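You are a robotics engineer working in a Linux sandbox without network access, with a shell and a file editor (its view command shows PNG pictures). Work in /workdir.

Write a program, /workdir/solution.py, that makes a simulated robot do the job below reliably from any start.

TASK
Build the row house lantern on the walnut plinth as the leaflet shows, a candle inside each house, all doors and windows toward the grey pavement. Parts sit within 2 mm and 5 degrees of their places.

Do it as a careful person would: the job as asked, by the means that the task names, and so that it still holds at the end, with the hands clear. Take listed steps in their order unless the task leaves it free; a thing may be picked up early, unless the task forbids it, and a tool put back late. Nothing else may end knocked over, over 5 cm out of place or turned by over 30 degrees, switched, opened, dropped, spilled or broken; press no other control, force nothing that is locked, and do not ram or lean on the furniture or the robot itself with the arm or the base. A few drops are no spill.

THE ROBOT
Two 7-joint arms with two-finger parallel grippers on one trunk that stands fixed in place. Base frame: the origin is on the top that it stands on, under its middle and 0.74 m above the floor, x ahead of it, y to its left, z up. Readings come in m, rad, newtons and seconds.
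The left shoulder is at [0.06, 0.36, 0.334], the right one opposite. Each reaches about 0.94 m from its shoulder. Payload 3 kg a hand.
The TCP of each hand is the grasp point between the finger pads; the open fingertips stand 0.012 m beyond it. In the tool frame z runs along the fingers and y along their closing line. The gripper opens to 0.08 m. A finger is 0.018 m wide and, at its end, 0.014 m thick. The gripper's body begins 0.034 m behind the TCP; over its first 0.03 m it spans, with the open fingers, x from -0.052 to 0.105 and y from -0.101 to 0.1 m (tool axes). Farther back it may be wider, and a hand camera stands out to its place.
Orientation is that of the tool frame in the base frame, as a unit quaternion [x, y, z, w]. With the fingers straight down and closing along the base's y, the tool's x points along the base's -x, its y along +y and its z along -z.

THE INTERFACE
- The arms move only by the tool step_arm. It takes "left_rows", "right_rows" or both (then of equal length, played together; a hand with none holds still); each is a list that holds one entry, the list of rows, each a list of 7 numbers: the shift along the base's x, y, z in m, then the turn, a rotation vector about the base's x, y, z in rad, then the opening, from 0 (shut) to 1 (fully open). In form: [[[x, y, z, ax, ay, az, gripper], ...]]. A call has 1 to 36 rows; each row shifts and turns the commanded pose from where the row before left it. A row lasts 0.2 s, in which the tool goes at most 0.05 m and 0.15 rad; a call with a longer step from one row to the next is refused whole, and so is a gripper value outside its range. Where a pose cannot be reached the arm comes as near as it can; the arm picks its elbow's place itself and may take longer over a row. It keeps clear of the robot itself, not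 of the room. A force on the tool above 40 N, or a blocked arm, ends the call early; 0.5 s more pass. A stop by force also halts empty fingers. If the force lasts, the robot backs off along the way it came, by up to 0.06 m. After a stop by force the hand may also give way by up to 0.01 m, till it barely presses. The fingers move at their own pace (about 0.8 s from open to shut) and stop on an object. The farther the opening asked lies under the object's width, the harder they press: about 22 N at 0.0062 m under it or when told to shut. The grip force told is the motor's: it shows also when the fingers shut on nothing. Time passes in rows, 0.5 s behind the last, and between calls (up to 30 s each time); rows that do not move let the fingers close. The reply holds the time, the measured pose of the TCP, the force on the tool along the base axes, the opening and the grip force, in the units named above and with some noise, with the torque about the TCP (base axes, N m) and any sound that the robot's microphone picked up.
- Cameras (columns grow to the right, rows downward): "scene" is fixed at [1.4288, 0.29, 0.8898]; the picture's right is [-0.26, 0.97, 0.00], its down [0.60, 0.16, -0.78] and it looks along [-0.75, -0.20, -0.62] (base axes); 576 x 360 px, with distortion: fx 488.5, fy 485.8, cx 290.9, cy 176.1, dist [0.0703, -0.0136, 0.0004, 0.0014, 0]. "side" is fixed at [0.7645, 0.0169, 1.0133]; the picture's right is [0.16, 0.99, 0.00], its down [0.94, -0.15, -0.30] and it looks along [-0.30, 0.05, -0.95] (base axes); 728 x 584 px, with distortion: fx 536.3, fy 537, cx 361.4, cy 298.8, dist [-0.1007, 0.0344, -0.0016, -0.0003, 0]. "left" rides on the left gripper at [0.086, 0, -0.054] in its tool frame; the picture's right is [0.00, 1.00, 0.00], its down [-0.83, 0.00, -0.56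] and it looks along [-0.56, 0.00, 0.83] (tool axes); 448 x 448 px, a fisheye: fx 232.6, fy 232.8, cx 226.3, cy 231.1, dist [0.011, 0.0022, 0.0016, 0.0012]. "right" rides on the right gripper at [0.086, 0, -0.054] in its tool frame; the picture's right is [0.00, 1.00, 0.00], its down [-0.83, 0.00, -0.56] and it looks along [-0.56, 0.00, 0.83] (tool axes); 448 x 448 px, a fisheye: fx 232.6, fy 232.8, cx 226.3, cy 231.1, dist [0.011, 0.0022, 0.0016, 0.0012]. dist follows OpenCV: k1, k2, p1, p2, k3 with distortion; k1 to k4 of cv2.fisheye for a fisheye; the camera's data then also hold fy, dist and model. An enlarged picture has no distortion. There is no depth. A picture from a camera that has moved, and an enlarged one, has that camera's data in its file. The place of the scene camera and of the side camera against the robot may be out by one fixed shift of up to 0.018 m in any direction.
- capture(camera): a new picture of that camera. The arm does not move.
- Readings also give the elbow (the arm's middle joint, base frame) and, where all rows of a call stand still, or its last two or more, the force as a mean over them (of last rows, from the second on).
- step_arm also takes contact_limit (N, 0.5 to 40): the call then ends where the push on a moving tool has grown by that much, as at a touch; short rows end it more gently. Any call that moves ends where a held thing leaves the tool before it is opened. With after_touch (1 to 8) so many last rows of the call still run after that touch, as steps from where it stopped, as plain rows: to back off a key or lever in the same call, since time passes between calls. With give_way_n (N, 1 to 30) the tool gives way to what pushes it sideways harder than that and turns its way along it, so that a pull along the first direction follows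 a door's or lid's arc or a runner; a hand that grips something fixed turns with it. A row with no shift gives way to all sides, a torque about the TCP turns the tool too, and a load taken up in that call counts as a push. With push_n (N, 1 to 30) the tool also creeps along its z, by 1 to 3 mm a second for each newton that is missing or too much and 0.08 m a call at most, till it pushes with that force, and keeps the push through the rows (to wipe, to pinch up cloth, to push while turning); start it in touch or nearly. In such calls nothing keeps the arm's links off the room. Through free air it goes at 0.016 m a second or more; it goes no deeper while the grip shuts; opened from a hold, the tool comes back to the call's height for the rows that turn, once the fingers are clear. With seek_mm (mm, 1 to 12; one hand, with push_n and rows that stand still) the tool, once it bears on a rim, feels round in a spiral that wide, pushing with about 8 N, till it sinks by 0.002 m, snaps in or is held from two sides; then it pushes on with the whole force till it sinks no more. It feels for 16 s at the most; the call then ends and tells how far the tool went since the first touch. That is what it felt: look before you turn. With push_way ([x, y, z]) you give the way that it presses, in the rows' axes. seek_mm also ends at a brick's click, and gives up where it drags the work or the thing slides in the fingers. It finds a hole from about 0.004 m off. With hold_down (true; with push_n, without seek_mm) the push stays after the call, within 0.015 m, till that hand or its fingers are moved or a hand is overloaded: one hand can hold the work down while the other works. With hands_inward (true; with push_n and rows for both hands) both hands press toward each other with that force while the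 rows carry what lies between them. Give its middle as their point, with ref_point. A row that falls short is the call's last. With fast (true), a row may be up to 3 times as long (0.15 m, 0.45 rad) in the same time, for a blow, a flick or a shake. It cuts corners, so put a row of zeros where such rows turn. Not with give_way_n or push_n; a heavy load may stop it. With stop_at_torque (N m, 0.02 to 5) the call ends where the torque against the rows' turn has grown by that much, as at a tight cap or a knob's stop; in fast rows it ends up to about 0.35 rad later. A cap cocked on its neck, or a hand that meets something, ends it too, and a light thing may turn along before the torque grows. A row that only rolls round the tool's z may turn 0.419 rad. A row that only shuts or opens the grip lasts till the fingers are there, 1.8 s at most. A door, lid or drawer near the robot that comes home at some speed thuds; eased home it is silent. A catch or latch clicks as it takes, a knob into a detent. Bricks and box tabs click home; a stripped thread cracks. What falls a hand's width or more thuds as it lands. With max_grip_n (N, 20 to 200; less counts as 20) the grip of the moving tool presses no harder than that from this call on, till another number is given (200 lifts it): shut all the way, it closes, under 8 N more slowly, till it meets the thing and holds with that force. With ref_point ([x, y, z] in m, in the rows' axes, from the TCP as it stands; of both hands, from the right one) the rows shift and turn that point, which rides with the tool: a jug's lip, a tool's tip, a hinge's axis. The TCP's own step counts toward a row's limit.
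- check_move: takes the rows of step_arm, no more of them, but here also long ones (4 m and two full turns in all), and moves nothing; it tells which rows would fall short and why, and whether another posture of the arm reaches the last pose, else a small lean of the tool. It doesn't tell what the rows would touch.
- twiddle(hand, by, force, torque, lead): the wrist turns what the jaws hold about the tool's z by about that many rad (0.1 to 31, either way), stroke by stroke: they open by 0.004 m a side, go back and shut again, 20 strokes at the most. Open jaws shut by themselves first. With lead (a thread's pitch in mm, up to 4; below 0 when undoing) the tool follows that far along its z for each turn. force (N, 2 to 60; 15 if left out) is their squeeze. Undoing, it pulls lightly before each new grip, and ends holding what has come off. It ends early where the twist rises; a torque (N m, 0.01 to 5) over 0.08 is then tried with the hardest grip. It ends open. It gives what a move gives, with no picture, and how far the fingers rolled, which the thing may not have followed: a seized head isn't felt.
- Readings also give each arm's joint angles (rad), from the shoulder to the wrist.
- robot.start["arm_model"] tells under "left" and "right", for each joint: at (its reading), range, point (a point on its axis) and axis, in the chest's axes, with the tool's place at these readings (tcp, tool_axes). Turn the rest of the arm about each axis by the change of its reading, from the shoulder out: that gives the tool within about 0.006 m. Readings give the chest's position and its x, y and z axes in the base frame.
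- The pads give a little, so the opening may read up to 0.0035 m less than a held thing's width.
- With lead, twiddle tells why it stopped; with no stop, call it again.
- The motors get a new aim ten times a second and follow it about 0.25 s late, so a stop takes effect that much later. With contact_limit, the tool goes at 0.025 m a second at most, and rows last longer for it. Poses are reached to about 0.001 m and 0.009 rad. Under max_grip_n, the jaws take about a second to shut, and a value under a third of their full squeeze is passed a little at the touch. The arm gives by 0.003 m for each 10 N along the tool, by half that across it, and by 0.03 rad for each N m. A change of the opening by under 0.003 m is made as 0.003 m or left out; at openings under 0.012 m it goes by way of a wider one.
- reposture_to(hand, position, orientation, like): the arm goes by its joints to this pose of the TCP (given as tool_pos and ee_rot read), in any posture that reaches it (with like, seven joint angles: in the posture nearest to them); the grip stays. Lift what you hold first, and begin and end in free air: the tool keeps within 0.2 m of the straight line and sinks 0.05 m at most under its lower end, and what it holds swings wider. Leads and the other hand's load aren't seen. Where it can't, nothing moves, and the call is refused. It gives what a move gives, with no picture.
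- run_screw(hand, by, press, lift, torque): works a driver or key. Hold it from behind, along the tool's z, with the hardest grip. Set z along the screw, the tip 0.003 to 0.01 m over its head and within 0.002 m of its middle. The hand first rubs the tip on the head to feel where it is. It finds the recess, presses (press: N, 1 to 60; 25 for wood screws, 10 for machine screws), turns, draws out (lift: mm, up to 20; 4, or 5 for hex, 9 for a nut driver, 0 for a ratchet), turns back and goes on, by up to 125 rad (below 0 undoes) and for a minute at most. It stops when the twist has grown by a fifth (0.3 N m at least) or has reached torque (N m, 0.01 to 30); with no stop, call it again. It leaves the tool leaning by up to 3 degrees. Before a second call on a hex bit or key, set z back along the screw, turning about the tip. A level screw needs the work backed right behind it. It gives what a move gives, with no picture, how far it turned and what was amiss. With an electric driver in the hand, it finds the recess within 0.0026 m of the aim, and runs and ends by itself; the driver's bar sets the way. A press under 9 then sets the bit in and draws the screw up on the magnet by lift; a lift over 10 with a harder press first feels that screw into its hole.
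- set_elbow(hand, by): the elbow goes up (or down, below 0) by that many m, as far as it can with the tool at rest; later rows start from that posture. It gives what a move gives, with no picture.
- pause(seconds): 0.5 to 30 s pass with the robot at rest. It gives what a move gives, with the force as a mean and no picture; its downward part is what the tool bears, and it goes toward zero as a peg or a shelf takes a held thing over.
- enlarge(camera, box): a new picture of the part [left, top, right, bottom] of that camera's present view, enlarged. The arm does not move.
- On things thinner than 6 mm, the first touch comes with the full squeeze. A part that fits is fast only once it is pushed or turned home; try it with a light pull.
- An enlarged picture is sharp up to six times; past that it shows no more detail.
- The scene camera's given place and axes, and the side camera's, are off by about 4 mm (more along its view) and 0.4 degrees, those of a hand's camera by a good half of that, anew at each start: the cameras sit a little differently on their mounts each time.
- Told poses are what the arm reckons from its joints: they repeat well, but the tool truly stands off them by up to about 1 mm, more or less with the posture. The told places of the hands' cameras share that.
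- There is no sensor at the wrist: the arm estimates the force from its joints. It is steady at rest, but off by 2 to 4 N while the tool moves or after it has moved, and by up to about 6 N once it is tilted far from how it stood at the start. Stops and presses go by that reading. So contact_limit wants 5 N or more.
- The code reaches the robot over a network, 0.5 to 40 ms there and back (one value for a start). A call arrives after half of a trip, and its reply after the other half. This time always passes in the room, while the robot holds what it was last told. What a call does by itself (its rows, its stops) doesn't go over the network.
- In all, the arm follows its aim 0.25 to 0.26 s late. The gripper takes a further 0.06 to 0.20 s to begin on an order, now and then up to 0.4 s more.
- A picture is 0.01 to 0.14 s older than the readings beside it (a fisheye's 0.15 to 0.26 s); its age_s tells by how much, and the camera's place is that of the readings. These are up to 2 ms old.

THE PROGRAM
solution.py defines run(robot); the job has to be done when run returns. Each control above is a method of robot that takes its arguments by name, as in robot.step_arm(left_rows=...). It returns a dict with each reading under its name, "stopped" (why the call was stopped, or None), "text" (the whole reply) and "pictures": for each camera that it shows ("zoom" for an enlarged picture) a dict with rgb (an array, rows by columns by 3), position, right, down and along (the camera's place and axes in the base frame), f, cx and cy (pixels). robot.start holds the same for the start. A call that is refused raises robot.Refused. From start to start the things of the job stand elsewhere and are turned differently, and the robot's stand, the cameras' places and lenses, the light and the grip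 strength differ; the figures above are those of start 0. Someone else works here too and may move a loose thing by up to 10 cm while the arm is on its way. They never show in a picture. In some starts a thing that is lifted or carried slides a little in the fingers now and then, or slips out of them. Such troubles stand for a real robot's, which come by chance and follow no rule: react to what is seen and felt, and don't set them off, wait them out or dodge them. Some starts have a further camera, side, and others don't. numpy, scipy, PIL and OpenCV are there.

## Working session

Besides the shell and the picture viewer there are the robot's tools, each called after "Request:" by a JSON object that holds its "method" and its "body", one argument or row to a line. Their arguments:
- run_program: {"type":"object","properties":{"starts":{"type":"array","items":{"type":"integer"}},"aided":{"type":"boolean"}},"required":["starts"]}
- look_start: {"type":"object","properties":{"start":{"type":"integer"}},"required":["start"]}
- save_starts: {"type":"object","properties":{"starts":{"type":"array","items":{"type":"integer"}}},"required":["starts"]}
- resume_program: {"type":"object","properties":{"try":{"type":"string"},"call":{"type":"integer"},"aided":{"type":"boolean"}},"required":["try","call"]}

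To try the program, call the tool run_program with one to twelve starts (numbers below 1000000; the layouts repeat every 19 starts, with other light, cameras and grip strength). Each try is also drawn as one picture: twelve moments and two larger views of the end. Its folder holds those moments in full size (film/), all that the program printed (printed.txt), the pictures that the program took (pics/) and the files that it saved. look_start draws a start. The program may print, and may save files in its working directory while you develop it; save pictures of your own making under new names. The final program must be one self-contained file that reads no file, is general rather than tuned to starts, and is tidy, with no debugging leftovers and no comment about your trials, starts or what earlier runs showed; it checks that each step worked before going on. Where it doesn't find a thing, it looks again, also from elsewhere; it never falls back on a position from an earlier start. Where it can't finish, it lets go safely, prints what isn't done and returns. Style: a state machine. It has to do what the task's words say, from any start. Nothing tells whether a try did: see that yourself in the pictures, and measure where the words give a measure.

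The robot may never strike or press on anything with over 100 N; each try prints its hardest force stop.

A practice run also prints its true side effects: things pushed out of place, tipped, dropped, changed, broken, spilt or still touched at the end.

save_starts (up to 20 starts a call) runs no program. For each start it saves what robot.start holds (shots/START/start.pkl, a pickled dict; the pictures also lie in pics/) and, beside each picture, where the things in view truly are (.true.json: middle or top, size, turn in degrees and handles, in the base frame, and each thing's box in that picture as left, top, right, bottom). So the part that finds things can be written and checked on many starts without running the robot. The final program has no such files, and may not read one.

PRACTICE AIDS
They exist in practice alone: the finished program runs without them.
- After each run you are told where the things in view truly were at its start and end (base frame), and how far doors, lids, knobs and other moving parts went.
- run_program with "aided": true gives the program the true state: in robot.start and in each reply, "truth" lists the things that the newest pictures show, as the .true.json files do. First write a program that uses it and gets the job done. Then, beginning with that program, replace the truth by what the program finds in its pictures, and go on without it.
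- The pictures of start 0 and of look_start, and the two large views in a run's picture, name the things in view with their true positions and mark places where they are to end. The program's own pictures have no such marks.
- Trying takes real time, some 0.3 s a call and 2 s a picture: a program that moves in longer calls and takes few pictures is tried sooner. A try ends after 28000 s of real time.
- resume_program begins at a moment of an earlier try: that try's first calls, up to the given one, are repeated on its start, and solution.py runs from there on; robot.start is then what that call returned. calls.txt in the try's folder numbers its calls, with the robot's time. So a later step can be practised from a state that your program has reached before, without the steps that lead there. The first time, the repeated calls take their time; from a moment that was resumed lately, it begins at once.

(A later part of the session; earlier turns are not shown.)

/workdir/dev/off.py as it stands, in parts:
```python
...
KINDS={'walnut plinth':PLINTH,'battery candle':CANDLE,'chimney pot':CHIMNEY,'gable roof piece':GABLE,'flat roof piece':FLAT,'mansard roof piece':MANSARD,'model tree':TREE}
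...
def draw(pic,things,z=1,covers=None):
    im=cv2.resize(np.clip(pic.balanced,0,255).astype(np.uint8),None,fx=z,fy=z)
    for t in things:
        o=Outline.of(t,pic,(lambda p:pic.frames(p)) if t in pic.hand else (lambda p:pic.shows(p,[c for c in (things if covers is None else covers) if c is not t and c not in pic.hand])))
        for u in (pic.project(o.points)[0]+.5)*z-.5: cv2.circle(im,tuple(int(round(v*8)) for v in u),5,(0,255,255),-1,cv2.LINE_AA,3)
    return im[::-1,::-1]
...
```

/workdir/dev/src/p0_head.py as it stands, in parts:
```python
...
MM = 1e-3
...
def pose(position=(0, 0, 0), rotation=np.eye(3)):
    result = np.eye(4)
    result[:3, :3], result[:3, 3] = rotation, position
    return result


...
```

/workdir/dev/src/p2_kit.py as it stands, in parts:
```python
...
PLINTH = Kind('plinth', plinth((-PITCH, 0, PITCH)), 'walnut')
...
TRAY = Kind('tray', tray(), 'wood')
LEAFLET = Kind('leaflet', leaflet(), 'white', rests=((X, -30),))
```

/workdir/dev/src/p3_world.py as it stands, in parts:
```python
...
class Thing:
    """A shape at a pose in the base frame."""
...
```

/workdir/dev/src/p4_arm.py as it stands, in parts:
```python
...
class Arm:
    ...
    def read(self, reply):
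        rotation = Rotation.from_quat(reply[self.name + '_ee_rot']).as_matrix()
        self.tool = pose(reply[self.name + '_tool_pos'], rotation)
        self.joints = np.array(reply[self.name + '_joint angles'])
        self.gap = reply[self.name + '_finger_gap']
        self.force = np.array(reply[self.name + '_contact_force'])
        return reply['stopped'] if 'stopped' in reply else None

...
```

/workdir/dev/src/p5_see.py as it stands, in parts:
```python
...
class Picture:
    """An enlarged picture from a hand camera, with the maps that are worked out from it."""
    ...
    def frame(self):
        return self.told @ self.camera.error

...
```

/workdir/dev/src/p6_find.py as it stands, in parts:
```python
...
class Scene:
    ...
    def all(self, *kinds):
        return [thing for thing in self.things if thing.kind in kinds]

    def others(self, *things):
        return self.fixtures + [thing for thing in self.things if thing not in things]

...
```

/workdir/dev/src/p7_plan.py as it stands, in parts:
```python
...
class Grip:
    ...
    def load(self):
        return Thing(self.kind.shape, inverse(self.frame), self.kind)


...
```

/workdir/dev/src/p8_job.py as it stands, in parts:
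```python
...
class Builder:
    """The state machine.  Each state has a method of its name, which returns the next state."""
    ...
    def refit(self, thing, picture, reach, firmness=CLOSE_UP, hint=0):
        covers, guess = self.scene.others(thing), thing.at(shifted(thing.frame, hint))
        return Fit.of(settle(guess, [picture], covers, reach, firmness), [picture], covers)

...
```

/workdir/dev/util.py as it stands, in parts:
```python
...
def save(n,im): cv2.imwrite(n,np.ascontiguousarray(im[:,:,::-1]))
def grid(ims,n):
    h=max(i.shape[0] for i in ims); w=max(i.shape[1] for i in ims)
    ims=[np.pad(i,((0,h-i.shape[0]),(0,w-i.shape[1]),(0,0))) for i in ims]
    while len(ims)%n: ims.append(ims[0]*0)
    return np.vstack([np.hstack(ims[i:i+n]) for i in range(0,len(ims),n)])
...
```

```bash
cd /workdir; python3 - <<'E'
import pickle,numpy as np
d=pickle.load(open('runs/018_start6/calls.pkl','rb'))
log=d['log']
print(len(log))
last={}
for t in d['start']['truth']: print(t['name'] if 'name' in t else t, t['centre'], t['yaw'])
for i,(n,kw,c,dt) in enumerate(log[:330]):
    if isinstance(c,dict) and c.get('truth'):
        for t in c['truth']:
            k=t.get('name')
            p=np.array(t['centre'])
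            if k in last and np.linalg.norm(p-last[k])>0.0015 : print(i+1,n,k,last[k],p)
            last[k]=p
for i in range(132,136): print(log[i][2]['text'][:700])
E
```

```text
1355
walnut plinth [0.417, 0.037, 0.013] 118.0
battery candle [0.518, 0.201, 0.021] 54.0
red ground floor piece [0.178, -0.28, 0.029] -129.0
red upper floor piece [0.296, -0.153, 0.026] 43.0
gable roof piece [0.649, 0.111, 0.023] 56.0
battery candle [0.647, 0.204, 0.021] -51.0
teal ground floor piece [0.12, -0.209, 0.029] 41.0
teal upper floor piece [0.185, -0.037, 0.026] 41.0
teal upper floor piece [0.125, -0.094, 0.026] 46.0
flat roof piece [0.24, -0.095, 0.017] 42.0
chimney pot [0.662, 0.252, 0.016] -19.0
battery candle [0.699, 0.143, 0.021] -173.0
yellow ground floor piece [0.18, -0.152, 0.029] 43.0
yellow upper floor piece [0.584, 0.156, 0.026] 57.0
mansard roof piece [0.065, -0.151, 0.023] 43.0
chimney pot [0.564, 0.234, 0.016] 152.0
1 step_arm battery candle [0.518 0.201 0.021] [0.647 0.204 0.021]
1 step_arm teal upper floor piece [ 0.185 -0.037  0.026] [ 0.125 -0.094  0.026]
1 step_arm battery candle [0.647 0.204 0.021] [0.699 0.143 0.021]
1 step_arm chimney pot [0.662 0.252 0.016] [0.564 0.234 0.016]
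2 step_arm battery candle [0.699 0.143 0.021] [0.518 0.201 0.021]
2 step_arm battery candle [0.518 0.201 0.021] [0.647 0.204 0.021]
2 step_arm teal upper floor piece [ 0.125 -0.094  0.026] [ 0.185 -0.037  0.026]
2 step_arm teal upper floor piece [ 0.185 -0.037  0.026] [ 0.125 -0.094  0.026]
2 step_arm chimney pot [0.564 0.234 0.016] [0.662 0.252 0.016]
2 step_arm battery candle [0.647 0.204 0.021] [0.699 0.143 0.021]
2 step_arm chimney pot [0.662 0.252 0.016] [0.564 0.234 0.016]
3 reposture_to battery candle [0.699 0.143 0.021] [0.518 0.201 0.021]
3 reposture_to battery candle [0.518 0.201 0.021] [0.647 0.204 0.021]
3 reposture_to teal upper floor piece [ 0.125 -0.094  0.026] [ 0.185 -0.037  0.026]
3 reposture_to teal upper floor piece [ 0.185 -0.037  0.026] [ 0.125 -0.094  0.026]
3 reposture_to chimney pot [0.564 0.234 0.016] [0.662 0.252 0.016]
3 reposture_to battery candle [0.647 0.204 0.021] [0.699 0.143 0.021]
3 reposture_to chimney pot [0.662 0.252 0.016] [0.564 0.234 0.016]
4 reposture_to battery candle [0.699 0.143 0.021] [0.518 0.201 0.021]
4 reposture_to battery candle [0.518 0.201 0.021] [0.647 0.204 0.021]
4 reposture_to teal upper floor piece [ 0.125 -0.094  0.026] [ 0.185 -0.037  0.026]
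4 reposture_to teal upper floor piece [ 0.185 -0.037  0.026] [ 0.125 -0.094  0.026]
4 reposture_to chimney pot [0.564 0.234 0.016] [0.662 0.252 0.016]
4 reposture_to battery candle [0.647 0.204 0.021] [0.699 0.143 0.021]
4 reposture_to chimney pot [0.662 0.252 0.016] [0.564 0.234 0.016]
5 check_move battery candle [0.699 0.143 0.021] [0.518 0.201 0.021]
5 check_move battery candle [0.518 0.201 0.021] [0.647 0.204 0.021]
5 check_move teal upper floor piece [ 0.125 -0.094  0.026] [ 0.185 -0.037  0.026]
5 check_move teal upper floor piece [ 0.185 -0.037  0.026] [ 0.125 -0.094  0.026]
5 check_move chimney pot [0.564 0.234 0.016] [0.662 0.252 0.016]
5 check_move battery candle [0.647 0.204 0.021] [0.699 0.143 0.021]
5 check_move chimney pot [0.662 0.252 0.016] [0.564 0.234 0.016]
6 step_arm battery candle [0.699 0.143 0.021] [0.518 0.201 0.021]
6 step_arm battery candle [0.518 0.201 0.021] [0.647 0.204 0.021]
6 step_arm teal upper floor piece [ 0.125 -0.094  0.026] [ 0.185 -0.037  0.026]
6 step_arm teal upper floor piece [ 0.185 -0.037  0.026] [ 0.125 -0.094  0.026]
6 step_arm chimney pot [0.564 0.234 0.016] [0.662 0.252 0.016]
6 step_arm battery candle [0.647 0.204 0.021] [0.699 0.143 0.021]
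6 step_arm chimney pot [0.662 0.252 0.016] [0.564 0.234 0.016]
7 pause battery candle [0.699 0.143 0.021] [0.518 0.201 0.021]
7 pause battery candle [0.518 0.201 0.021] [0.647 0.204 0.021]
7 pause teal upper floor piece [ 0.125 -0.094  0.026] [ 0.185 -0.037  0.026]
7 pause teal upper floor piece [ 0.185 -0.037  0.026] [ 0.125 -0.094  0.026]
7 pause chimney pot [0.564 0.234 0.016] [0.662 0.252 0.016]
7 pause battery candle [0.647 0.204 0.021] [0.699 0.143 0.021]
7 pause chimney pot [0.662 0.252 0.016] [0.564 0.234 0.016]
8 enlarge battery candle [0.699 0.143 0.021] [0.518 0.201 0.021]
8 enlarge battery candle [0.518 0.201 0.021] [0.647 0.204 0.021]
8 enlarge teal upper floor piece [ 0.125 -0.094  0.026] [ 0.185 -0.037  0.026]
8 enlarge teal upper floor piece [ 0.185 -0.037  0.026] [ 0.125 -0.094  0.026]
8 enlarge chimney pot [0.564 0.234 0.016] [0.662 0.252 0.016]
8 enlarge battery candle [0.647 0.204 0.021] [0.699 0.143 0.021]
8 enlarge chimney pot [0.662 0.252 0.016] [0.564 0.234 0.016]
9 enlarge battery candle [0.699 0.143 0.021] [0.518 0.201 0.021]
9 enlarge battery candle [0.518 0.201 0.021] [0.647 0.204 0.021]
9 enlarge teal upper floor piece [ 0.125 -0.094  0.026] [ 0.185 -0.037  0.026]
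9 enlarge teal upper floor piece [ 0.185 -0.037  0.026] [ 0.125 -0.094  0.026]
9 enlarge chimney pot [0.564 0.234 0.016] [0.662 0.252 0.016]
9 enlarge battery candle [0.647 0.204 0.021] [0.699 0.143 0.021]
9 enlarge chimney pot [0.662 0.252 0.016] [0.564 0.234 0.016]
10 enlarge battery candle [0.699 0.143 0.021] [0.518 0.201 0.021]
10 enlarge battery candle [0.518 0.201 0.021] [0.647 0.204 0.021]
10 enlarge teal upper floor piece [ 0.125 -0.094  0.026] [ 0.185 -0.037  0.026]
10 enlarge teal upper floor piece [ 0.185 -0.037  0.026] [ 0.125 -0.094  0.026]
10 enlarge chimney pot [0.564 0.234 0.016] [0.662 0.252 0.016]
10 enlarge battery candle [0.647 0.204 0.021] [0.699 0.143 0.021]
10 enlarge chimney pot [0.662 0.252 0.016] [0.564 0.234 0.016]
11 enlarge battery candle [0.699 0.143 0.021] [0.518 0.201 0.021]
11 enlarge battery candle [0.518 0.201 0.021] [0.647 0.204 0.021]
11 enlarge teal upper floor piece [ 0.125 -0.094  0.026] [ 0.185 -0.037  0.026]
11 enlarge teal upper floor piece [ 0.185 -0.037  0.026] [ 0.125 -0.094  0.026]
11 enlarge chimney pot [0.564 0.234 0.016] [0.662 0.252 0.016]
11 enlarge battery candle [0.647 0.204 0.021] [0.699 0.143 0.021]
11 enlarge chimney pot [0.662 0.252 0.016] [0.564 0.234 0.016]
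12 enlarge battery candle [0.699 0.143 0.021] [0.518 0.201 0.021]
12 enlarge battery candle [0.518 0.201 0.021] [0.647 0.204 0.021]
12 enlarge teal upper floor piece [ 0.125 -0.094  0.026] [ 0.185 -0.037  0.026]
12 enlarge teal upper floor piece [ 0.185 -0.037  0.026] [ 0.125 -0.094  0.026]
12 enlarge chimney pot [0.564 0.234 0.016] [0.662 0.252 0.016]
12 enlarge battery candle [0.647 0.204 0.021] [0.699 0.143 0.021]
12 enlarge chimney pot [0.662 0.252 0.016] [0.564 0.234 0.016]
13 check_move battery candle [0.699 0.143 0.021] [0.518 0.201 0.021]
13 check_move battery candle [0.518 0.201 0.021] [0.647 0.204 0.021]
13 check_move teal upper floor piece [ 0.125 -0.094  0.026] [ 0.185 -0.037  0.026]
13 check_move teal upper floor piece [ 0.185 -0.037  0.026] [ 0.125 -0.094  0.026]
13 check_move chimney pot [0.564 0.234 0.016] [0.662 0.252 0.016]
13 check_move battery candle [0.647 0.204 0.021] [0.699 0.143 0.021]
13 check_move chimney pot [0.662 0.252 0.016] [0.564 0.234 0.016]
14 step_arm battery candle [0.699 0.143 0.021] [0.518 0.201 0.021]
14 step_arm battery candle [0.518 0.201 0.021] [0.647 0.204 0.021]
14 step_arm teal upper floor piece [ 0.125 -0.094  0.026] [ 0.185 -0.037  0.026]
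14 step_arm teal upper floor piece [ 0.185 -0.037  0.026] [ 0.125 -0.094  0.026]
14 step_arm chimney pot [0.564 0.234 0.016] [0.662 0.252 0.016]
14 step_arm battery candle [0.647 0.204 0.021] [0.699 0.143 0.021]
14 step_arm chimney pot [0.662 0.252 0.016] [0.564 0.234 0.016]
15 pause battery candle [0.699 0.143 0.021] [0.518 0.201 0.021]
15 pause battery candle [0.518 0.201 0.021] [0.647 0.204 0.021]
15 pause teal upper floor piece [ 0.125 -0.094  0.026] [ 0.185 -0.037  0.026]
15 pause teal upper floor piece [ 0.185 -0.037  0.026] [ 0.125 -0.094  0.026]
15 pause chimney pot [0.564 0.234 0.016] [0.662 0.252 0.016]
15 pause battery candle [0.647 0.204 0.021] [0.699 0.143 0.021]
15 pause chimney pot [0.662 0.252 0.016] [0.564 0.234 0.016]
16 enlarge battery candle [0.699 0.143 0.021] [0.518 0.201 0.021]
16 enlarge battery candle [0.518 0.201 0.021] [0.647 0.204 0.021]
16 enlarge teal upper floor piece [ 0.125 -0.094  0.026] [ 0.185 -0.037  0.026]
16 enlarge teal upper floor piece [ 0.185 -0.037  0.026] [ 0.125 -0.094  0.026]
16 enlarge chimney pot [0.564 0.234 0.016] [0.662 0.252 0.016]
16 enlarge battery candle [0.647 0.204 0.021] [0.699 0.143 0.021]
16 enlarge chimney pot [0.662 0.252 0.016] [0.564 0.234 0.016]
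17 enlarge battery candle [0.699 0.143 0.021] [0.518 0.201 0.021]
17 enlarge battery candle [0.518 0.201 0.021] [0.647 0.204 0.021]
17 enlarge teal upper floor piece [ 0.125 -0.094  0.026] [ 0.185 -0.037  0.026]
17 enlarge teal upper floor piece [ 0.185 -0.037  0.026] [ 0.125 -0.094  0.026]
17 enlarge chimney pot [0.564 0.234 0.016] [0.662 0.252 0.016]
17 enlarge battery candle [0.647 0.204 0.021] [0.699 0.143 0.021]
17 enlarge chimney pot [0.662 0.252 0.016] [0.564 0.234 0.016]
18 enlarge battery candle [0.699 0.143 0.021] [0.518 0.201 0.021]
18 enlarge battery candle [0.518 0.201 0.021] [0.647 0.204 0.021]
18 enlarge teal upper floor piece [ 0.125 -0.094  0.026] [ 0.185 -0.037  0.026]
18 enlarge teal upper floor piece [ 0.185 -0.037  0.026] [ 0.125 -0.094  0.026]
18 enlarge chimney pot [0.564 0.234 0.016] [0.662 0.252 0.016]
18 enlarge battery candle [0.647 0.204 0.021] [0.699 0.143 0.021]
18 enlarge chimney pot [0.662 0.252 0.016] [0.564 0.234 0.016]
19 enlarge battery candle [0.699 0.143 0.021] [0.518 0.201 0.021]
19 enlarge battery candle [0.518 0.201 0.021] [0.647 0.204 0.021]
19 enlarge teal upper floor piece [ 0.125 -0.094  0.026] [ 0.185 -0.037  0.026]
19 enlarge teal upper floor piece [ 0.185 -0.037  0.026] [ 0.125 -0.094  0.026]
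19 enlarge chimney pot [0.564 0.234 0.016] [0.662 0.252 0.016]
19 enlarge battery candle [0.647 0.204 0.021] [0.699 0.143 0.021]
19 enlarge chimney pot [0.662 0.252 0.016] [0.564 0.234 0.016]
20 enlarge battery candle [0.699 0.143 0.021] [0.518 0.201 0.021]
20 enlarge battery candle [0.518 0.201 0.021] [0.647 0.204 0.021]
20 enlarge teal upper floor piece [ 0.125 -0.094  0.026] [ 0.185 -0.037  0.026]
20 enlarge teal upper floor piece [ 0.185 -0.037  0.026] [ 0.125 -0.094  0.026]
20 enlarge chimney pot [0.564 0.234 0.016] [0.662 0.252 0.016]
20 enlarge battery candle [0.647 0.204 0.021] [0.699 0.143 0.021]
20 enlarge chimney pot [0.662 0.252 0.016] [0.564 0.234 0.016]
21 check_move battery candle [0.699 0.143 0.021] [0.518 0.201 0.021]
21 check_move battery candle [0.518 0.201 0.021] [0.647 0.204 0.021]
21 check_move teal upper floor piece [ 0.125 -0.094  0.026] [ 0.185 -0.037  0.026]
21 check_move teal upper floor piece [ 0.185 -0.037  0.026] [ 0.125 -0.094  0.026]
21 check_move chimney pot [0.564 0.234 0.016] [0.662 0.252 0.016]
21 check_move battery candle [0.647 0.204 0.021] [0.699 0.143 0.021]
21 check_move chimney pot [0.662 0.252 0.016] [0.564 0.234 0.016]
22 step_arm battery candle [0.699 0.143 0.021] [0.518 0.201 0.021]
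22 step_arm battery candle [0.518 0.201 0.021] [0.647 0.204 0.021]
22 step_arm teal upper floor piece [ 0.125 -0.094  0.026] [ 0.185 -0.037  0.026]
22 step_arm teal upper floor piece [ 0.185 -0.037  0.026] [ 0.125 -0.094  0.026]
22 step_arm chimney pot [0.564 0.234 0.016] [0.662 0.252 0.016]
22 step_arm battery candle [0.647 0.204 0.021] [0.699 0.143 0.021]
22 step_arm chimney pot [0.662 0.252 0.016] [0.564 0.234 0.016]
23 pause battery candle [0.699 0.143 0.021] [0.518 0.201 0.021]
23 pause battery candle [0.518 0.201 0.021] [0.647 0.204 0.021]
23 pause teal upper floor piece [ 0.125 -0.094  0.026] [ 0.185 -0.037  0.026]
23 pause teal upper floor piece [ 0.185 -0.037  0.026] [ 0.125 -0.094  0.026]
23 pause chimney pot [0.564 0.234 0.016] [0.662 0.252 0.016]
23 pause battery candle [0.647 0.204 0.021] [0.699 0.143 0.021]
23 pause chimney pot [0.662 0.252 0.016] [0.564 0.234 0.016]
24 enlarge battery candle [0.699 0.143 0.021] [0.518 0.201 0.021]
24 enlarge battery candle [0.518 0.201 0.021] [0.647 0.204 0.021]
24 enlarge teal upper floor piece [ 0.125 -0.094  0.026] [ 0.185 -0.037  0.026]
24 enlarge teal upper floor piece [ 0.185 -0.037  0.026] [ 0.125 -0.094  0.026]
24 enlarge chimney pot [0.564 0.234 0.016] [0.662 0.252 0.016]
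24 enlarge battery candle [0.647 0.204 0.021] [0.699 0.143 0.021]
24 enlarge chimney pot [0.662 0.252 0.016] [0.564 0.234 0.016]
25 enlarge battery candle [0.699 0.143 0.021] [0.518 0.201 0.021]
25 enlarge battery candle [0.518 0.201 0.021] [0.647 0.204 0.021]
25 enlarge teal upper floor piece [ 0.125 -0.094  0.026] [ 0.185 -0.037  0.026]
25 enlarge teal upper floor piece [ 0.185 -0.037  0.026] [ 0.125 -0.094  0.026]
25 enlarge chimney pot [0.564 0.234 0.016] [0.662 0.252 0.016]
25 enlarge battery candle [0.647 0.204 0.021] [0.699 0.143 0.021]
25 enlarge chimney pot [0.662 0.252 0.016] [0.564 0.234 0.016]
26 enlarge battery candle [0.699 0.143 0.021] [0.518 0.201 0.021]
26 enlarge battery candle [0.518 0.201 0.021] [0.647 0.204 0.021]
26 enlarge teal upper floor piece [ 0.125 -0.094  0.026] [ 0.185 -0.037  0.026]
26 enlarge teal upper floor piece [ 0.185 -0.037  0.026] [ 0.125 -0.094  0.026]
26 enlarge chimney pot [0.564 0.234 0.016] [0.662 0.252 0.016]
26 enlarge battery candle [0.647 0.204 0.021] [0.699 0.143 0.021]
26 enlarge chimney pot [0.662 0.252 0.016] [0.564 0.234 0.016]
27 enlarge battery candle [0.699 0.143 0.021] [0.518 0.201 0.021]
27 enlarge battery candle [0.518 0.201 0.021] [0.647 0.204 0.021]
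27 enlarge teal upper floor piece [ 0.125 -0.094  0.026] [ 0.185 -0.037  0.026]
27 enlarge teal upper floor piece [ 0.185 -0.037  0.026] [ 0.125 -0.094  0.026]
27 enlarge chimney pot [0.564 0.234 0.016] [0.662 0.252 0.016]
27 enlarge battery candle [0.647 0.204 0.021] [0.699 0.143 0.021]
27 enlarge chimney pot [0.662 0.252 0.016] [0.564 0.234 0.016]
28 enlarge battery candle [0.699 0.143 0.021] [0.518 0.201 0.021]
28 enlarge battery candle [0.518 0.201 0.021] [0.647 0.204 0.021]
28 enlarge teal upper floor piece [ 0.125 -0.094  0.026] [ 0.185 -0.037  0.026]
28 enlarge teal upper floor piece [ 0.185 -0.037  0.026] [ 0.125 -0.094  0.026]
28 enlarge chimney pot [0.564 0.234 0.016] [0.662 0.252 0.016]
28 enlarge battery candle [0.647 0.204 0.021] [0.699 0.143 0.021]
28 enlarge chimney pot [0.662 0.252 0.016] [0.564 0.234 0.016]
29 check_move battery candle [0.699 0.143 0.021] [0.518 0.201 0.021]
29 check_move battery candle [0.518 0.201 0.021] [0.647 0.204 0.021]
29 check_move teal upper floor piece [ 0.125 -0.094  0.026] [ 0.185 -0.037  0.026]
29 check_move teal upper floor piece [ 0.185 -0.037  0.026] [ 0.125 -0.094  0.026]
29 check_move chimney pot [0.564 0.234 0.016] [0.662 0.252 0.016]
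29 check_move battery candle [0.647 0.204 0.021] [0.699 0.143 0.021]
29 check_move chimney pot [0.662 0.252 0.016] [0.564 0.234 0.016]
30 step_arm battery candle [0.699 0.143 0.021] [0.518 0.201 0.021]
30 step_arm battery candle [0.518 0.201 0.021] [0.647 0.204 0.021]
30 step_arm teal upper floor piece [ 0.125 -0.094  0.026] [ 0.185 -0.037  0.026]
30 step_arm teal upper floor piece [ 0.185 -0.037  0.026] [ 0.125 -0.094  0.026]
30 step_arm chimney pot [0.564 0.234 0.016] [0.662 0.252 0.016]
< truncated lines 223-2151 >
... step_arm battery candle [ 0.439 -0.017  0.032] [0.413 0.034 0.032]
306 step_arm teal upper floor piece [ 0.125 -0.094  0.026] [ 0.185 -0.037  0.026]
306 step_arm teal upper floor piece [ 0.185 -0.037  0.026] [ 0.125 -0.094  0.026]
306 step_arm chimney pot [0.564 0.234 0.016] [0.662 0.252 0.016]
306 step_arm battery candle [0.413 0.034 0.032] [0.386 0.085 0.032]
306 step_arm chimney pot [0.662 0.252 0.016] [0.564 0.234 0.016]
307 pause battery candle [0.386 0.085 0.032] [ 0.439 -0.017  0.032]
307 pause battery candle [ 0.439 -0.017  0.032] [0.413 0.034 0.032]
307 pause teal upper floor piece [ 0.125 -0.094  0.026] [ 0.185 -0.037  0.026]
307 pause teal upper floor piece [ 0.185 -0.037  0.026] [ 0.125 -0.094  0.026]
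307 pause chimney pot [0.564 0.234 0.016] [0.662 0.252 0.016]
307 pause battery candle [0.413 0.034 0.032] [0.386 0.085 0.032]
307 pause chimney pot [0.662 0.252 0.016] [0.564 0.234 0.016]
308 enlarge battery candle [0.386 0.085 0.032] [ 0.439 -0.017  0.032]
308 enlarge battery candle [ 0.439 -0.017  0.032] [0.413 0.034 0.032]
308 enlarge teal upper floor piece [ 0.125 -0.094  0.026] [ 0.185 -0.037  0.026]
308 enlarge teal upper floor piece [ 0.185 -0.037  0.026] [ 0.125 -0.094  0.026]
308 enlarge chimney pot [0.564 0.234 0.016] [0.662 0.252 0.016]
308 enlarge battery candle [0.413 0.034 0.032] [0.386 0.085 0.032]
308 enlarge chimney pot [0.662 0.252 0.016] [0.564 0.234 0.016]
309 check_move battery candle [0.386 0.085 0.032] [ 0.439 -0.017  0.032]
309 check_move battery candle [ 0.439 -0.017  0.032] [0.413 0.034 0.032]
309 check_move teal upper floor piece [ 0.125 -0.094  0.026] [ 0.185 -0.037  0.026]
309 check_move teal upper floor piece [ 0.185 -0.037  0.026] [ 0.125 -0.094  0.026]
309 check_move chimney pot [0.564 0.234 0.016] [0.662 0.252 0.016]
309 check_move battery candle [0.413 0.034 0.032] [0.386 0.085 0.032]
309 check_move chimney pot [0.662 0.252 0.016] [0.564 0.234 0.016]
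310 check_move battery candle [0.386 0.085 0.032] [ 0.439 -0.017  0.032]
310 check_move battery candle [ 0.439 -0.017  0.032] [0.413 0.034 0.032]
310 check_move teal upper floor piece [ 0.125 -0.094  0.026] [ 0.185 -0.037  0.026]
310 check_move teal upper floor piece [ 0.185 -0.037  0.026] [ 0.125 -0.094  0.026]
310 check_move chimney pot [0.564 0.234 0.016] [0.662 0.252 0.016]
310 check_move battery candle [0.413 0.034 0.032] [0.386 0.085 0.032]
310 check_move chimney pot [0.662 0.252 0.016] [0.564 0.234 0.016]
311 check_move battery candle [0.386 0.085 0.032] [ 0.439 -0.017  0.032]
311 check_move battery candle [ 0.439 -0.017  0.032] [0.413 0.034 0.032]
311 check_move teal upper floor piece [ 0.125 -0.094  0.026] [ 0.185 -0.037  0.026]
311 check_move teal upper floor piece [ 0.185 -0.037  0.026] [ 0.125 -0.094  0.026]
311 check_move chimney pot [0.564 0.234 0.016] [0.662 0.252 0.016]
311 check_move battery candle [0.413 0.034 0.032] [0.386 0.085 0.032]
311 check_move chimney pot [0.662 0.252 0.016] [0.564 0.234 0.016]
312 step_arm battery candle [0.386 0.085 0.032] [ 0.439 -0.017  0.032]
312 step_arm battery candle [ 0.439 -0.017  0.032] [0.413 0.034 0.032]
312 step_arm teal upper floor piece [ 0.125 -0.094  0.026] [ 0.185 -0.037  0.026]
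312 step_arm teal upper floor piece [ 0.185 -0.037  0.026] [ 0.125 -0.094  0.026]
312 step_arm chimney pot [0.564 0.234 0.016] [0.662 0.252 0.016]
312 step_arm battery candle [0.413 0.034 0.032] [0.386 0.085 0.032]
312 step_arm chimney pot [0.662 0.252 0.016] [0.564 0.234 0.016]
313 pause battery candle [0.386 0.085 0.032] [ 0.439 -0.017  0.032]
313 pause battery candle [ 0.439 -0.017  0.032] [0.413 0.034 0.032]
313 pause teal upper floor piece [ 0.125 -0.094  0.026] [ 0.185 -0.037  0.026]
313 pause teal upper floor piece [ 0.185 -0.037  0.026] [ 0.125 -0.094  0.026]
313 pause chimney pot [0.564 0.234 0.016] [0.662 0.252 0.016]
313 pause battery candle [0.413 0.034 0.032] [0.386 0.085 0.032]
313 pause chimney pot [0.662 0.252 0.016] [0.564 0.234 0.016]
314 enlarge battery candle [0.386 0.085 0.032] [ 0.439 -0.017  0.032]
314 enlarge battery candle [ 0.439 -0.017  0.032] [0.413 0.034 0.032]
314 enlarge teal upper floor piece [ 0.125 -0.094  0.026] [ 0.185 -0.037  0.026]
314 enlarge teal upper floor piece [ 0.185 -0.037  0.026] [ 0.125 -0.094  0.026]
314 enlarge chimney pot [0.564 0.234 0.016] [0.662 0.252 0.016]
314 enlarge battery candle [0.413 0.034 0.032] [0.386 0.085 0.032]
314 enlarge chimney pot [0.662 0.252 0.016] [0.564 0.234 0.016]
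315 step_arm battery candle [0.386 0.085 0.032] [ 0.439 -0.017  0.032]
315 step_arm battery candle [ 0.439 -0.017  0.032] [0.413 0.034 0.032]
315 step_arm teal upper floor piece [ 0.125 -0.094  0.026] [ 0.185 -0.037  0.026]
315 step_arm teal upper floor piece [ 0.185 -0.037  0.026] [ 0.125 -0.094  0.026]
315 step_arm chimney pot [0.564 0.234 0.016] [0.662 0.252 0.016]
315 step_arm battery candle [0.413 0.034 0.032] [0.386 0.085 0.032]
315 step_arm chimney pot [0.662 0.252 0.016] [0.564 0.234 0.016]
316 step_arm battery candle [0.386 0.085 0.032] [ 0.439 -0.017  0.032]
316 step_arm battery candle [ 0.439 -0.017  0.032] [0.413 0.034 0.032]
316 step_arm teal upper floor piece [ 0.125 -0.094  0.026] [ 0.185 -0.037  0.026]
316 step_arm teal upper floor piece [ 0.185 -0.037  0.026] [ 0.125 -0.094  0.026]
316 step_arm chimney pot [0.564 0.234 0.016] [0.662 0.252 0.016]
316 step_arm battery candle [0.413 0.034 0.032] [0.386 0.085 0.032]
316 step_arm chimney pot [0.662 0.252 0.016] [0.564 0.234 0.016]
317 step_arm battery candle [0.386 0.085 0.032] [ 0.439 -0.017  0.032]
317 step_arm battery candle [ 0.439 -0.017  0.032] [0.413 0.034 0.032]
317 step_arm teal upper floor piece [ 0.125 -0.094  0.026] [ 0.185 -0.037  0.026]
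317 step_arm teal upper floor piece [ 0.185 -0.037  0.026] [ 0.125 -0.094  0.026]
317 step_arm chimney pot [0.564 0.234 0.016] [0.662 0.252 0.016]
317 step_arm battery candle [0.413 0.034 0.032] [0.386 0.085 0.032]
317 step_arm chimney pot [0.662 0.252 0.016] [0.564 0.234 0.016]
318 step_arm battery candle [0.386 0.085 0.032] [ 0.439 -0.017  0.032]
318 step_arm battery candle [ 0.439 -0.017  0.032] [0.413 0.034 0.032]
318 step_arm teal upper floor piece [ 0.125 -0.094  0.026] [ 0.185 -0.037  0.026]
318 step_arm teal upper floor piece [ 0.185 -0.037  0.026] [ 0.125 -0.094  0.026]
318 step_arm chimney pot [0.564 0.234 0.016] [0.662 0.252 0.016]
318 step_arm battery candle [0.413 0.034 0.032] [0.386 0.085 0.032]
318 step_arm chimney pot [0.662 0.252 0.016] [0.564 0.234 0.016]
319 check_move battery candle [0.386 0.085 0.032] [ 0.439 -0.017  0.032]
319 check_move battery candle [ 0.439 -0.017  0.032] [0.413 0.034 0.032]
319 check_move teal upper floor piece [ 0.125 -0.094  0.026] [ 0.185 -0.037  0.026]
319 check_move teal upper floor piece [ 0.185 -0.037  0.026] [ 0.125 -0.094  0.026]
319 check_move chimney pot [0.564 0.234 0.016] [0.662 0.252 0.016]
319 check_move battery candle [0.413 0.034 0.032] [0.386 0.085 0.032]
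319 check_move chimney pot [0.662 0.252 0.016] [0.564 0.234 0.016]
320 check_move battery candle [0.386 0.085 0.032] [ 0.439 -0.017  0.032]
320 check_move battery candle [ 0.439 -0.017  0.032] [0.413 0.034 0.032]
320 check_move teal upper floor piece [ 0.125 -0.094  0.026] [ 0.185 -0.037  0.026]
320 check_move teal upper floor piece [ 0.185 -0.037  0.026] [ 0.125 -0.094  0.026]
320 check_move chimney pot [0.564 0.234 0.016] [0.662 0.252 0.016]
320 check_move battery candle [0.413 0.034 0.032] [0.386 0.085 0.032]
320 check_move chimney pot [0.662 0.252 0.016] [0.564 0.234 0.016]
321 step_arm battery candle [0.386 0.085 0.032] [ 0.439 -0.017  0.032]
321 step_arm red ground floor piece [ 0.177 -0.28   0.029] [ 0.432 -0.002  0.099]
321 step_arm battery candle [ 0.439 -0.017  0.032] [0.413 0.034 0.032]
321 step_arm teal upper floor piece [ 0.125 -0.094  0.026] [ 0.185 -0.037  0.026]
321 step_arm teal upper floor piece [ 0.185 -0.037  0.026] [ 0.125 -0.094  0.026]
321 step_arm chimney pot [0.564 0.234 0.016] [0.662 0.252 0.016]
321 step_arm battery candle [0.413 0.034 0.032] [0.386 0.085 0.032]
321 step_arm chimney pot [0.662 0.252 0.016] [0.564 0.234 0.016]
322 pause battery candle [0.386 0.085 0.032] [ 0.439 -0.017  0.032]
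322 pause battery candle [ 0.439 -0.017  0.032] [0.413 0.034 0.032]
322 pause teal upper floor piece [ 0.125 -0.094  0.026] [ 0.185 -0.037  0.026]
322 pause teal upper floor piece [ 0.185 -0.037  0.026] [ 0.125 -0.094  0.026]
322 pause chimney pot [0.564 0.234 0.016] [0.662 0.252 0.016]
322 pause battery candle [0.413 0.034 0.032] [0.386 0.085 0.032]
322 pause chimney pot [0.662 0.252 0.016] [0.564 0.234 0.016]
323 enlarge battery candle [0.386 0.085 0.032] [ 0.439 -0.017  0.032]
323 enlarge battery candle [ 0.439 -0.017  0.032] [0.413 0.034 0.032]
323 enlarge teal upper floor piece [ 0.125 -0.094  0.026] [ 0.185 -0.037  0.026]
323 enlarge teal upper floor piece [ 0.185 -0.037  0.026] [ 0.125 -0.094  0.026]
323 enlarge chimney pot [0.564 0.234 0.016] [0.662 0.252 0.016]
323 enlarge battery candle [0.413 0.034 0.032] [0.386 0.085 0.032]
323 enlarge chimney pot [0.662 0.252 0.016] [0.564 0.234 0.016]
324 enlarge battery candle [0.386 0.085 0.032] [ 0.439 -0.017  0.032]
324 enlarge battery candle [ 0.439 -0.017  0.032] [0.413 0.034 0.032]
324 enlarge teal upper floor piece [ 0.125 -0.094  0.026] [ 0.185 -0.037  0.026]
324 enlarge teal upper floor piece [ 0.185 -0.037  0.026] [ 0.125 -0.094  0.026]
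324 enlarge chimney pot [0.564 0.234 0.016] [0.662 0.252 0.016]
324 enlarge battery candle [0.413 0.034 0.032] [0.386 0.085 0.032]
324 enlarge chimney pot [0.662 0.252 0.016] [0.564 0.234 0.016]
325 enlarge battery candle [0.386 0.085 0.032] [ 0.439 -0.017  0.032]
325 enlarge battery candle [ 0.439 -0.017  0.032] [0.413 0.034 0.032]
325 enlarge teal upper floor piece [ 0.125 -0.094  0.026] [ 0.185 -0.037  0.026]
325 enlarge teal upper floor piece [ 0.185 -0.037  0.026] [ 0.125 -0.094  0.026]
325 enlarge chimney pot [0.564 0.234 0.016] [0.662 0.252 0.016]
325 enlarge battery candle [0.413 0.034 0.032] [0.386 0.085 0.032]
325 enlarge chimney pot [0.662 0.252 0.016] [0.564 0.234 0.016]
326 check_move battery candle [0.386 0.085 0.032] [ 0.439 -0.017  0.032]
326 check_move battery candle [ 0.439 -0.017  0.032] [0.413 0.034 0.032]
326 check_move teal upper floor piece [ 0.125 -0.094  0.026] [ 0.185 -0.037  0.026]
326 check_move teal upper floor piece [ 0.185 -0.037  0.026] [ 0.125 -0.094  0.026]
326 check_move chimney pot [0.564 0.234 0.016] [0.662 0.252 0.016]
326 check_move battery candle [0.413 0.034 0.032] [0.386 0.085 0.032]
326 check_move chimney pot [0.662 0.252 0.016] [0.564 0.234 0.016]
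327 step_arm battery candle [0.386 0.085 0.032] [ 0.439 -0.017  0.032]
327 step_arm red ground floor piece [ 0.432 -0.002  0.099] [ 0.441 -0.017  0.109]
327 step_arm battery candle [ 0.439 -0.017  0.032] [0.413 0.034 0.032]
327 step_arm teal upper floor piece [ 0.125 -0.094  0.026] [ 0.185 -0.037  0.026]
327 step_arm teal upper floor piece [ 0.185 -0.037  0.026] [ 0.125 -0.094  0.026]
327 step_arm chimney pot [0.564 0.234 0.016] [0.662 0.252 0.016]
327 step_arm battery candle [0.413 0.034 0.032] [0.386 0.085 0.032]
327 step_arm chimney pot [0.662 0.252 0.016] [0.564 0.234 0.016]
328 step_arm battery candle [0.386 0.085 0.032] [ 0.439 -0.017  0.032]
328 step_arm red ground floor piece [ 0.441 -0.017  0.109] [ 0.441 -0.018  0.051]
328 step_arm battery candle [ 0.439 -0.017  0.032] [0.413 0.034 0.032]
328 step_arm teal upper floor piece [ 0.125 -0.094  0.026] [ 0.185 -0.037  0.026]
328 step_arm teal upper floor piece [ 0.185 -0.037  0.026] [ 0.125 -0.094  0.026]
328 step_arm chimney pot [0.564 0.234 0.016] [0.662 0.252 0.016]
328 step_arm battery candle [0.413 0.034 0.032] [0.386 0.085 0.032]
328 step_arm chimney pot [0.662 0.252 0.016] [0.564 0.234 0.016]
329 step_arm battery candle [0.386 0.085 0.032] [ 0.44  -0.018  0.032]
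329 step_arm red ground floor piece [ 0.441 -0.018  0.051] [ 0.441 -0.018  0.043]
329 step_arm battery candle [ 0.44  -0.018  0.032] [0.413 0.033 0.032]
329 step_arm teal upper floor piece [ 0.125 -0.094  0.026] [ 0.185 -0.037  0.026]
329 step_arm teal upper floor piece [ 0.185 -0.037  0.026] [ 0.125 -0.094  0.026]
329 step_arm chimney pot [0.564 0.234 0.016] [0.662 0.252 0.016]
329 step_arm battery candle [0.413 0.033 0.032] [0.387 0.084 0.032]
329 step_arm chimney pot [0.662 0.252 0.016] [0.564 0.234 0.016]
330 check_move battery candle [0.387 0.084 0.032] [ 0.44  -0.018  0.032]
330 check_move battery candle [ 0.44  -0.018  0.032] [0.413 0.033 0.032]
330 check_move teal upper floor piece [ 0.125 -0.094  0.026] [ 0.185 -0.037  0.026]
330 check_move teal upper floor piece [ 0.185 -0.037  0.026] [ 0.125 -0.094  0.026]
330 check_move chimney pot [0.564 0.234 0.016] [0.662 0.252 0.016]
330 check_move battery candle [0.413 0.033 0.032] [0.387 0.084 0.032]
330 check_move chimney pot [0.662 0.252 0.016] [0.564 0.234 0.016]
time: 183.4
left_tool_pos: [0.5186, 0.2024, 0.0969]
left_ee_rot: [0.995, 0.104, -0.002, 0.0]
left_contact_force: [0.5, 2.1, 0.8]
left_torque: [-0.29, 0.06, 0.09]
left_finger_gap: 0.0469
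left_grasp_force: 0.1
left_joint angles: [0.119, 0.267, 0.195, 2.445, -0.117, 0.44, -2.52]
left_elbow: [0.218, 0.3251, 0.617]
right_tool_pos: [-0.1597, -0.9653, 0.3947]
right_ee_rot: [0.819, 0.574, 0.001, 0.0]
right_contact_force: [0.9, -2.4, -0.8]
right_torque: [0.31, 0.1, 0.19]
right_finger_gap: 0.0799
right_grasp_force: 0.1
right_joint angles: [-1.866, 0.271, -0.063, 1.55, 0.019, 1.323, -0.01]
right_elbow: [0.0079, -0.5149, 0.6169]
left joints allow a turn about the tool's z of: [1.745, -5.411]
chest posit
time: 186.9
left_tool_pos: [0.5183, 0.203, 0.0348]
left_ee_rot: [0.995, 0.104, 0.001, -0.003]
left_contact_force: [-0.6, 1.6, -0.3]
left_torque: [-0.35, 0.02, -0.03]
left_finger_gap: 0.0469
left_grasp_force: 0.1
left_joint angles: [0.188, 0.436, 0.113, 2.416, -0.185, 0.295, -2.464]
left_elbow: [0.2631, 0.3121, 0.586]
right_tool_pos: [-0.1597, -0.9653, 0.3947]
right_ee_rot: [0.819, 0.574, 0.001, 0.0]
right_contact_force: [0.8, -1.7, -0.9]
right_torque: [0.25, 0.13, 0.17]
right_finger_gap: 0.0799
right_grasp_force: 0.0
right_joint angles: [-1.864, 0.271, -0.063, 1.55, 0.019, 1.323, -0.01]
right_elbow: [0.0079, -0.5149, 0.6169]
left joints allow a turn about the tool's z of: [1.745, -5.411]
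che
time: 188.2
left_tool_pos: [0.5185, 0.203, 0.0946]
left_ee_rot: [0.995, 0.104, 0.002, -0.001]
left_contact_force: [-0.4, 2.0, -0.1]
left_torque: [-0.34, -0.07, -0.02]
left_finger_gap: 0.0469
left_grasp_force: 0.1
left_joint angles: [0.134, 0.271, 0.18, 2.449, -0.126, 0.428, -2.512]
left_elbow: [0.2189, 0.3241, 0.6172]
right_tool_pos: [-0.1596, -0.9653, 0.3947]
right_ee_rot: [0.819, 0.574, 0.001, 0.0]
right_contact_force: [0.7, -2.0, -1.1]
right_torque: [0.29, 0.12, 0.17]
right_finger_gap: 0.0799
right_grasp_force: 0.1
right_joint angles: [-1.864, 0.271, -0.063, 1.55, 0.019, 1.323, -0.01]
right_elbow: [0.0079, -0.5149, 0.6169]
left joints allow a turn about the tool's z of: [1.745, -5.411]
ch
every row is in reach
```

```bash
cd /workdir; cat > dev/moves.py <<'E'
"""moves.py RUN [from to]: when things moved while not held"""
import pickle,sys,numpy as np
d=pickle.load(open('/workdir/runs/%s/calls.pkl'%sys.argv[1],'rb')); log=d['log']
a,b=(int(sys.argv[2]),int(sys.argv[3])) if len(sys.argv)>3 else (0,len(log))
last=None; out=[]
for i,(n,kw,c,dt) in enumerate(log):
    if isinstance(c,dict) and c.get('truth'):
        cur=[(t['name'],np.array(t['centre']),t['yaw']) for t in c['truth']]
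        if last and a<=i+1<=b:
            for name,p,yaw in cur:
                old=[q for m,q,_ in last if m==name]
                if old:
                    q=min(old,key=lambda q:np.linalg.norm(q-p))
                    if np.linalg.norm(q-p)>0.0025 and (len(sys.argv)>3 or c.get('left_grasp_force',0)<5): out.append('%d %s %s %s>%s y%.0f'%(i+1,n,name,q,p,yaw))
        last=cur
print('\n'.join(out[:25]))
E
python3 dev/moves.py 018_start6 120 160; echo; python3 dev/moves.py 018_start6 | head; echo;  python3 dev/moves.py 018_start12 | head -8; echo;  python3 dev/moves.py 018_start15 | head -8
```

```text
134 step_arm battery candle [0.518 0.201 0.021]>[0.531 0.229 0.021] y55
160 step_arm battery candle [0.531 0.229 0.021]>[0.409 0.017 0.091] y19

134 step_arm battery candle [0.518 0.201 0.021]>[0.531 0.229 0.021] y55

391 step_arm yellow upper floor piece [ 0.559 -0.011  0.035]>[0.543 0.004 0.021] y142

488 step_arm mansard roof piece [ 0.076 -0.165  0.023]>[ 0.117 -0.185  0.023] y43
489 pause mansard roof piece [ 0.117 -0.185  0.023]>[ 0.124 -0.188  0.023] y42
```

```bash
cd /workdir/dev; cat > rp.py <<'E'
"""replay helper: rebuild the program's state at a call of a run"""
from off import *
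for f in sorted(glob.glob('/workdir/dev/src/p8*.py')): exec(compile(open(f).read(),f,'exec'))
K={k.name:k for k in list(KINDS.values())+[TRAY,LEAFLET,PLINTH]}
def ortho_frame(f):
    U,_,V=np.linalg.svd(f[:3,:3]); return pose(f[:3,3],U@V)
class Run:
    def __init__(s,name):
        s.dir='/workdir/runs/'+name; s.d=pickle.load(open(s.dir+'/calls.pkl','rb')); s.log=s.d['log']; s.snaps=s.d['snaps']
    def at(s,n):
        """builder as it was at the state that made call n, arm readings after call n"""
        class R: start=s.d['start']; Refused=RuntimeError; check_move=staticmethod(lambda **k:{'text':''})
        b=Builder(R); sn=[x for x in s.snaps if x['n']<n][-1]; b.snap=sn
        b.scene.things=[Thing(K[k].shape,ortho_frame(f),K[k]) for k,_,f in sn['things']]
        b.plinth=(b.scene.all(PLINTH) or [None])[0]
        b.placed={b.steps[i]:b.scene.things[j] for i,j in sn['placed'].items()}
        b.step=None if sn['step'] is None else b.steps[sn['step']]
        rep=[c for _,_,c,_ in s.log[:n] if isinstance(c,dict) and 'left_tool_pos' in c][-1]
        for a in b.arms:
            a.read(rep); c=b.cameras[a]; c.error,c.gains=sn['cams'][a.name]
        b.arm=b.arms[0]
        if sn['load']: k=K[sn['load'][0]]; b.arm.load=Thing(k.shape,sn['load'][1],k)
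        b.truth=([c['truth'] for _,_,c,_ in s.log[:n] if isinstance(c,dict) and c.get('truth')] or [None])[-1]
        return b
    def pic(s,n,b=None):
        b=b or s.at(n); name,kw,c,_=s.log[n-1]; d=dict(c['pictures']['zoom']); d['rgb']=cv2.imread(s.dir+'/pics/%03d_zoom.png'%n)[:,:,::-1].copy()
        a=b.arms[kw['camera']=='right']; a.read(c); return b,Picture(b.cameras[a],d)
E
python3 - <<'E'
from rp import *
r=Run('018_start6'); ims=[]
for n in (324,325,755,765):
    b,p=r.pic(n); fit=b.refit(b.plinth,p,4*MM); print(n,fit.edges,fit.thing.frame[:3,3],p.rgb.shape)
    ims.append(draw(p,[fit.thing],1,b.scene.others(b.plinth)))
save('/tmp/a.png',grid(ims,2))
E
```

```text
[ WARN:0@0.857] global loadsave.cpp:275 findDecoder imread_('/workdir/runs/018_start6/pics/324_zoom.png'): can't open/read file: check file path/integrity
Traceback (most recent call last):
  File "<stdin>", line 4, in <module>
  File "/workdir/dev/rp.py", line 26, in pic
    b=b or s.at(n); name,kw,c,_=s.log[n-1]; d=dict(c['pictures']['zoom']); d['rgb']=cv2.imread(s.dir+'/pics/%03d_zoom.png'%n)[:,:,::-1].copy()
                                                                                    ~~~~~~~~~~~~~~~~~~~~~~~~~~~~~~~~~~~~~~~~~^^^^^^^^^^
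TypeError: 'NoneType' object is not subscriptable
```

View /tmp/a.png

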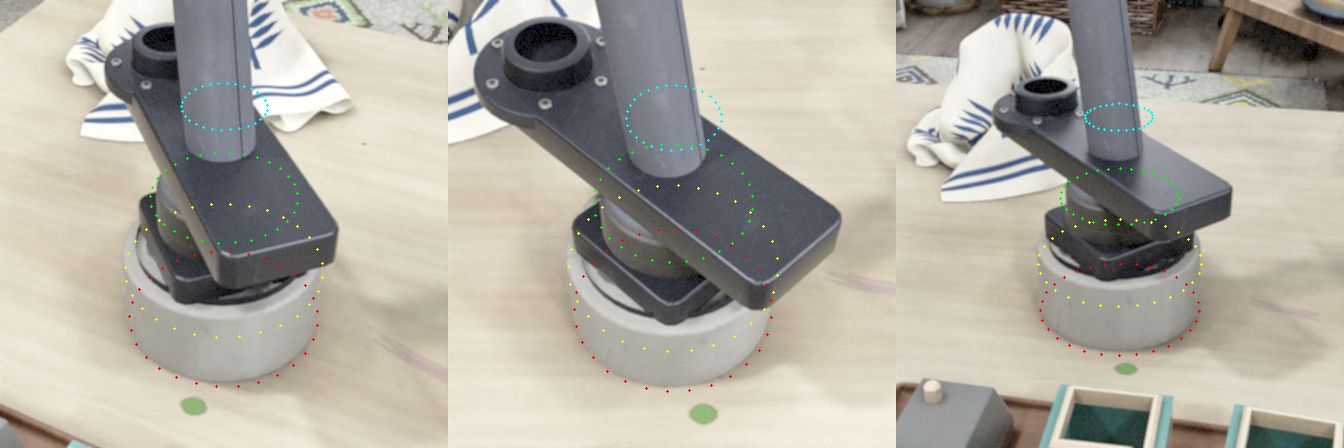

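```bash
cd /workdir; ls runs/018_start6/pics | wc -l; ls runs/018_start6/pics | grep png | tr '\n' ' ' | cut -c1-900; du -sh runs/018_start6; df -h . | tail -1
```

```text
986
000_left.png 000_right.png 000_scene.png 000_side.png 010_zoom.png 011_zoom.png 012_zoom.png 013_zoom.png 014_zoom.png 018_zoom.png 019_zoom.png 020_zoom.png 021_zoom.png 022_zoom.png 027_zoom.png 028_zoom.png 029_zoom.png 030_zoom.png 031_zoom.png 035_zoom.png 036_zoom.png 037_zoom.png 038_zoom.png 039_zoom.png 044_zoom.png 049_zoom.png 054_zoom.png 058_zoom.png 065_zoom.png 073_zoom.png 074_zoom.png 075_zoom.png 076_zoom.png 077_zoom.png 081_zoom.png 082_zoom.png 083_zoom.png 084_zoom.png 085_zoom.png 090_zoom.png 091_zoom.png 092_zoom.png 093_zoom.png 094_zoom.png 098_zoom.png 099_zoom.png 1003_zoom.png 1004_zoom.png 100_zoom.png 1010_zoom.png 101_zoom.png 1020_zoom.png 1021_zoom.png 1022_zoom.png 1027_zoom.png 102_zoom.png 1036_zoom.png 1042_zoom.png 1051_zoom.png 1052_zoom.png 1053_zoom.png 1061_zoom.png 1062_zoom.png 1063_zoom.png 1068_zoom.png 1078_zoom.png 1079_zoom.png 1083_zoom
150M	runs/018_start6
/dev/vda        252G  2.4G   79G   3% /
```

```bash
cd /workdir/dev; python3 - <<'E'
import re
s=open('rp.py').read()
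s=s.replace("    def at(s,n):","        files=sorted(glob.glob(s.dir+'/pics/*_zoom.png'),key=lambda f:int(f.split('/')[-1].split('_')[0]))\n        s.files=dict(zip([i+1 for i,l in enumerate(s.log) if l[0]=='enlarge' and isinstance(l[2],dict)],files))\n    def at(s,n):")
s=s.replace("cv2.imread(s.dir+'/pics/%03d_zoom.png'%n)","cv2.imread(s.files[n])")
open('rp.py','w').write(s)
E
python3 - <<'E'
from rp import *
r=Run('018_start6'); ims=[]
for n in (324,325,755,765):
    b,p=r.pic(n); fit=b.refit(b.plinth,p,4*MM); print(n,r.files[n][-14:],fit.edges,fit.thing.frame[:3,3],p.rgb.shape)
    ims.append(draw(p,[fit.thing],1,b.scene.others(b.plinth)))
save('/tmp/a.png',grid(ims,2))
E
```

```text
Traceback (most recent call last):
  File "<stdin>", line 4, in <module>
  File "/workdir/dev/rp.py", line 29, in pic
    a=b.arms[kw['camera']=='right']; a.read(c); return b,Picture(b.cameras[a],d)
                                     ~~~~~~^^^
  File "/workdir/dev/src/p4_arm.py", line 93, in read
    rotation = Rotation.from_quat(reply[self.name + '_ee_rot']).as_matrix()
                                  ~~~~~^^^^^^^^^^^^^^^^^^^^^^^
KeyError: 'left_ee_rot'
```

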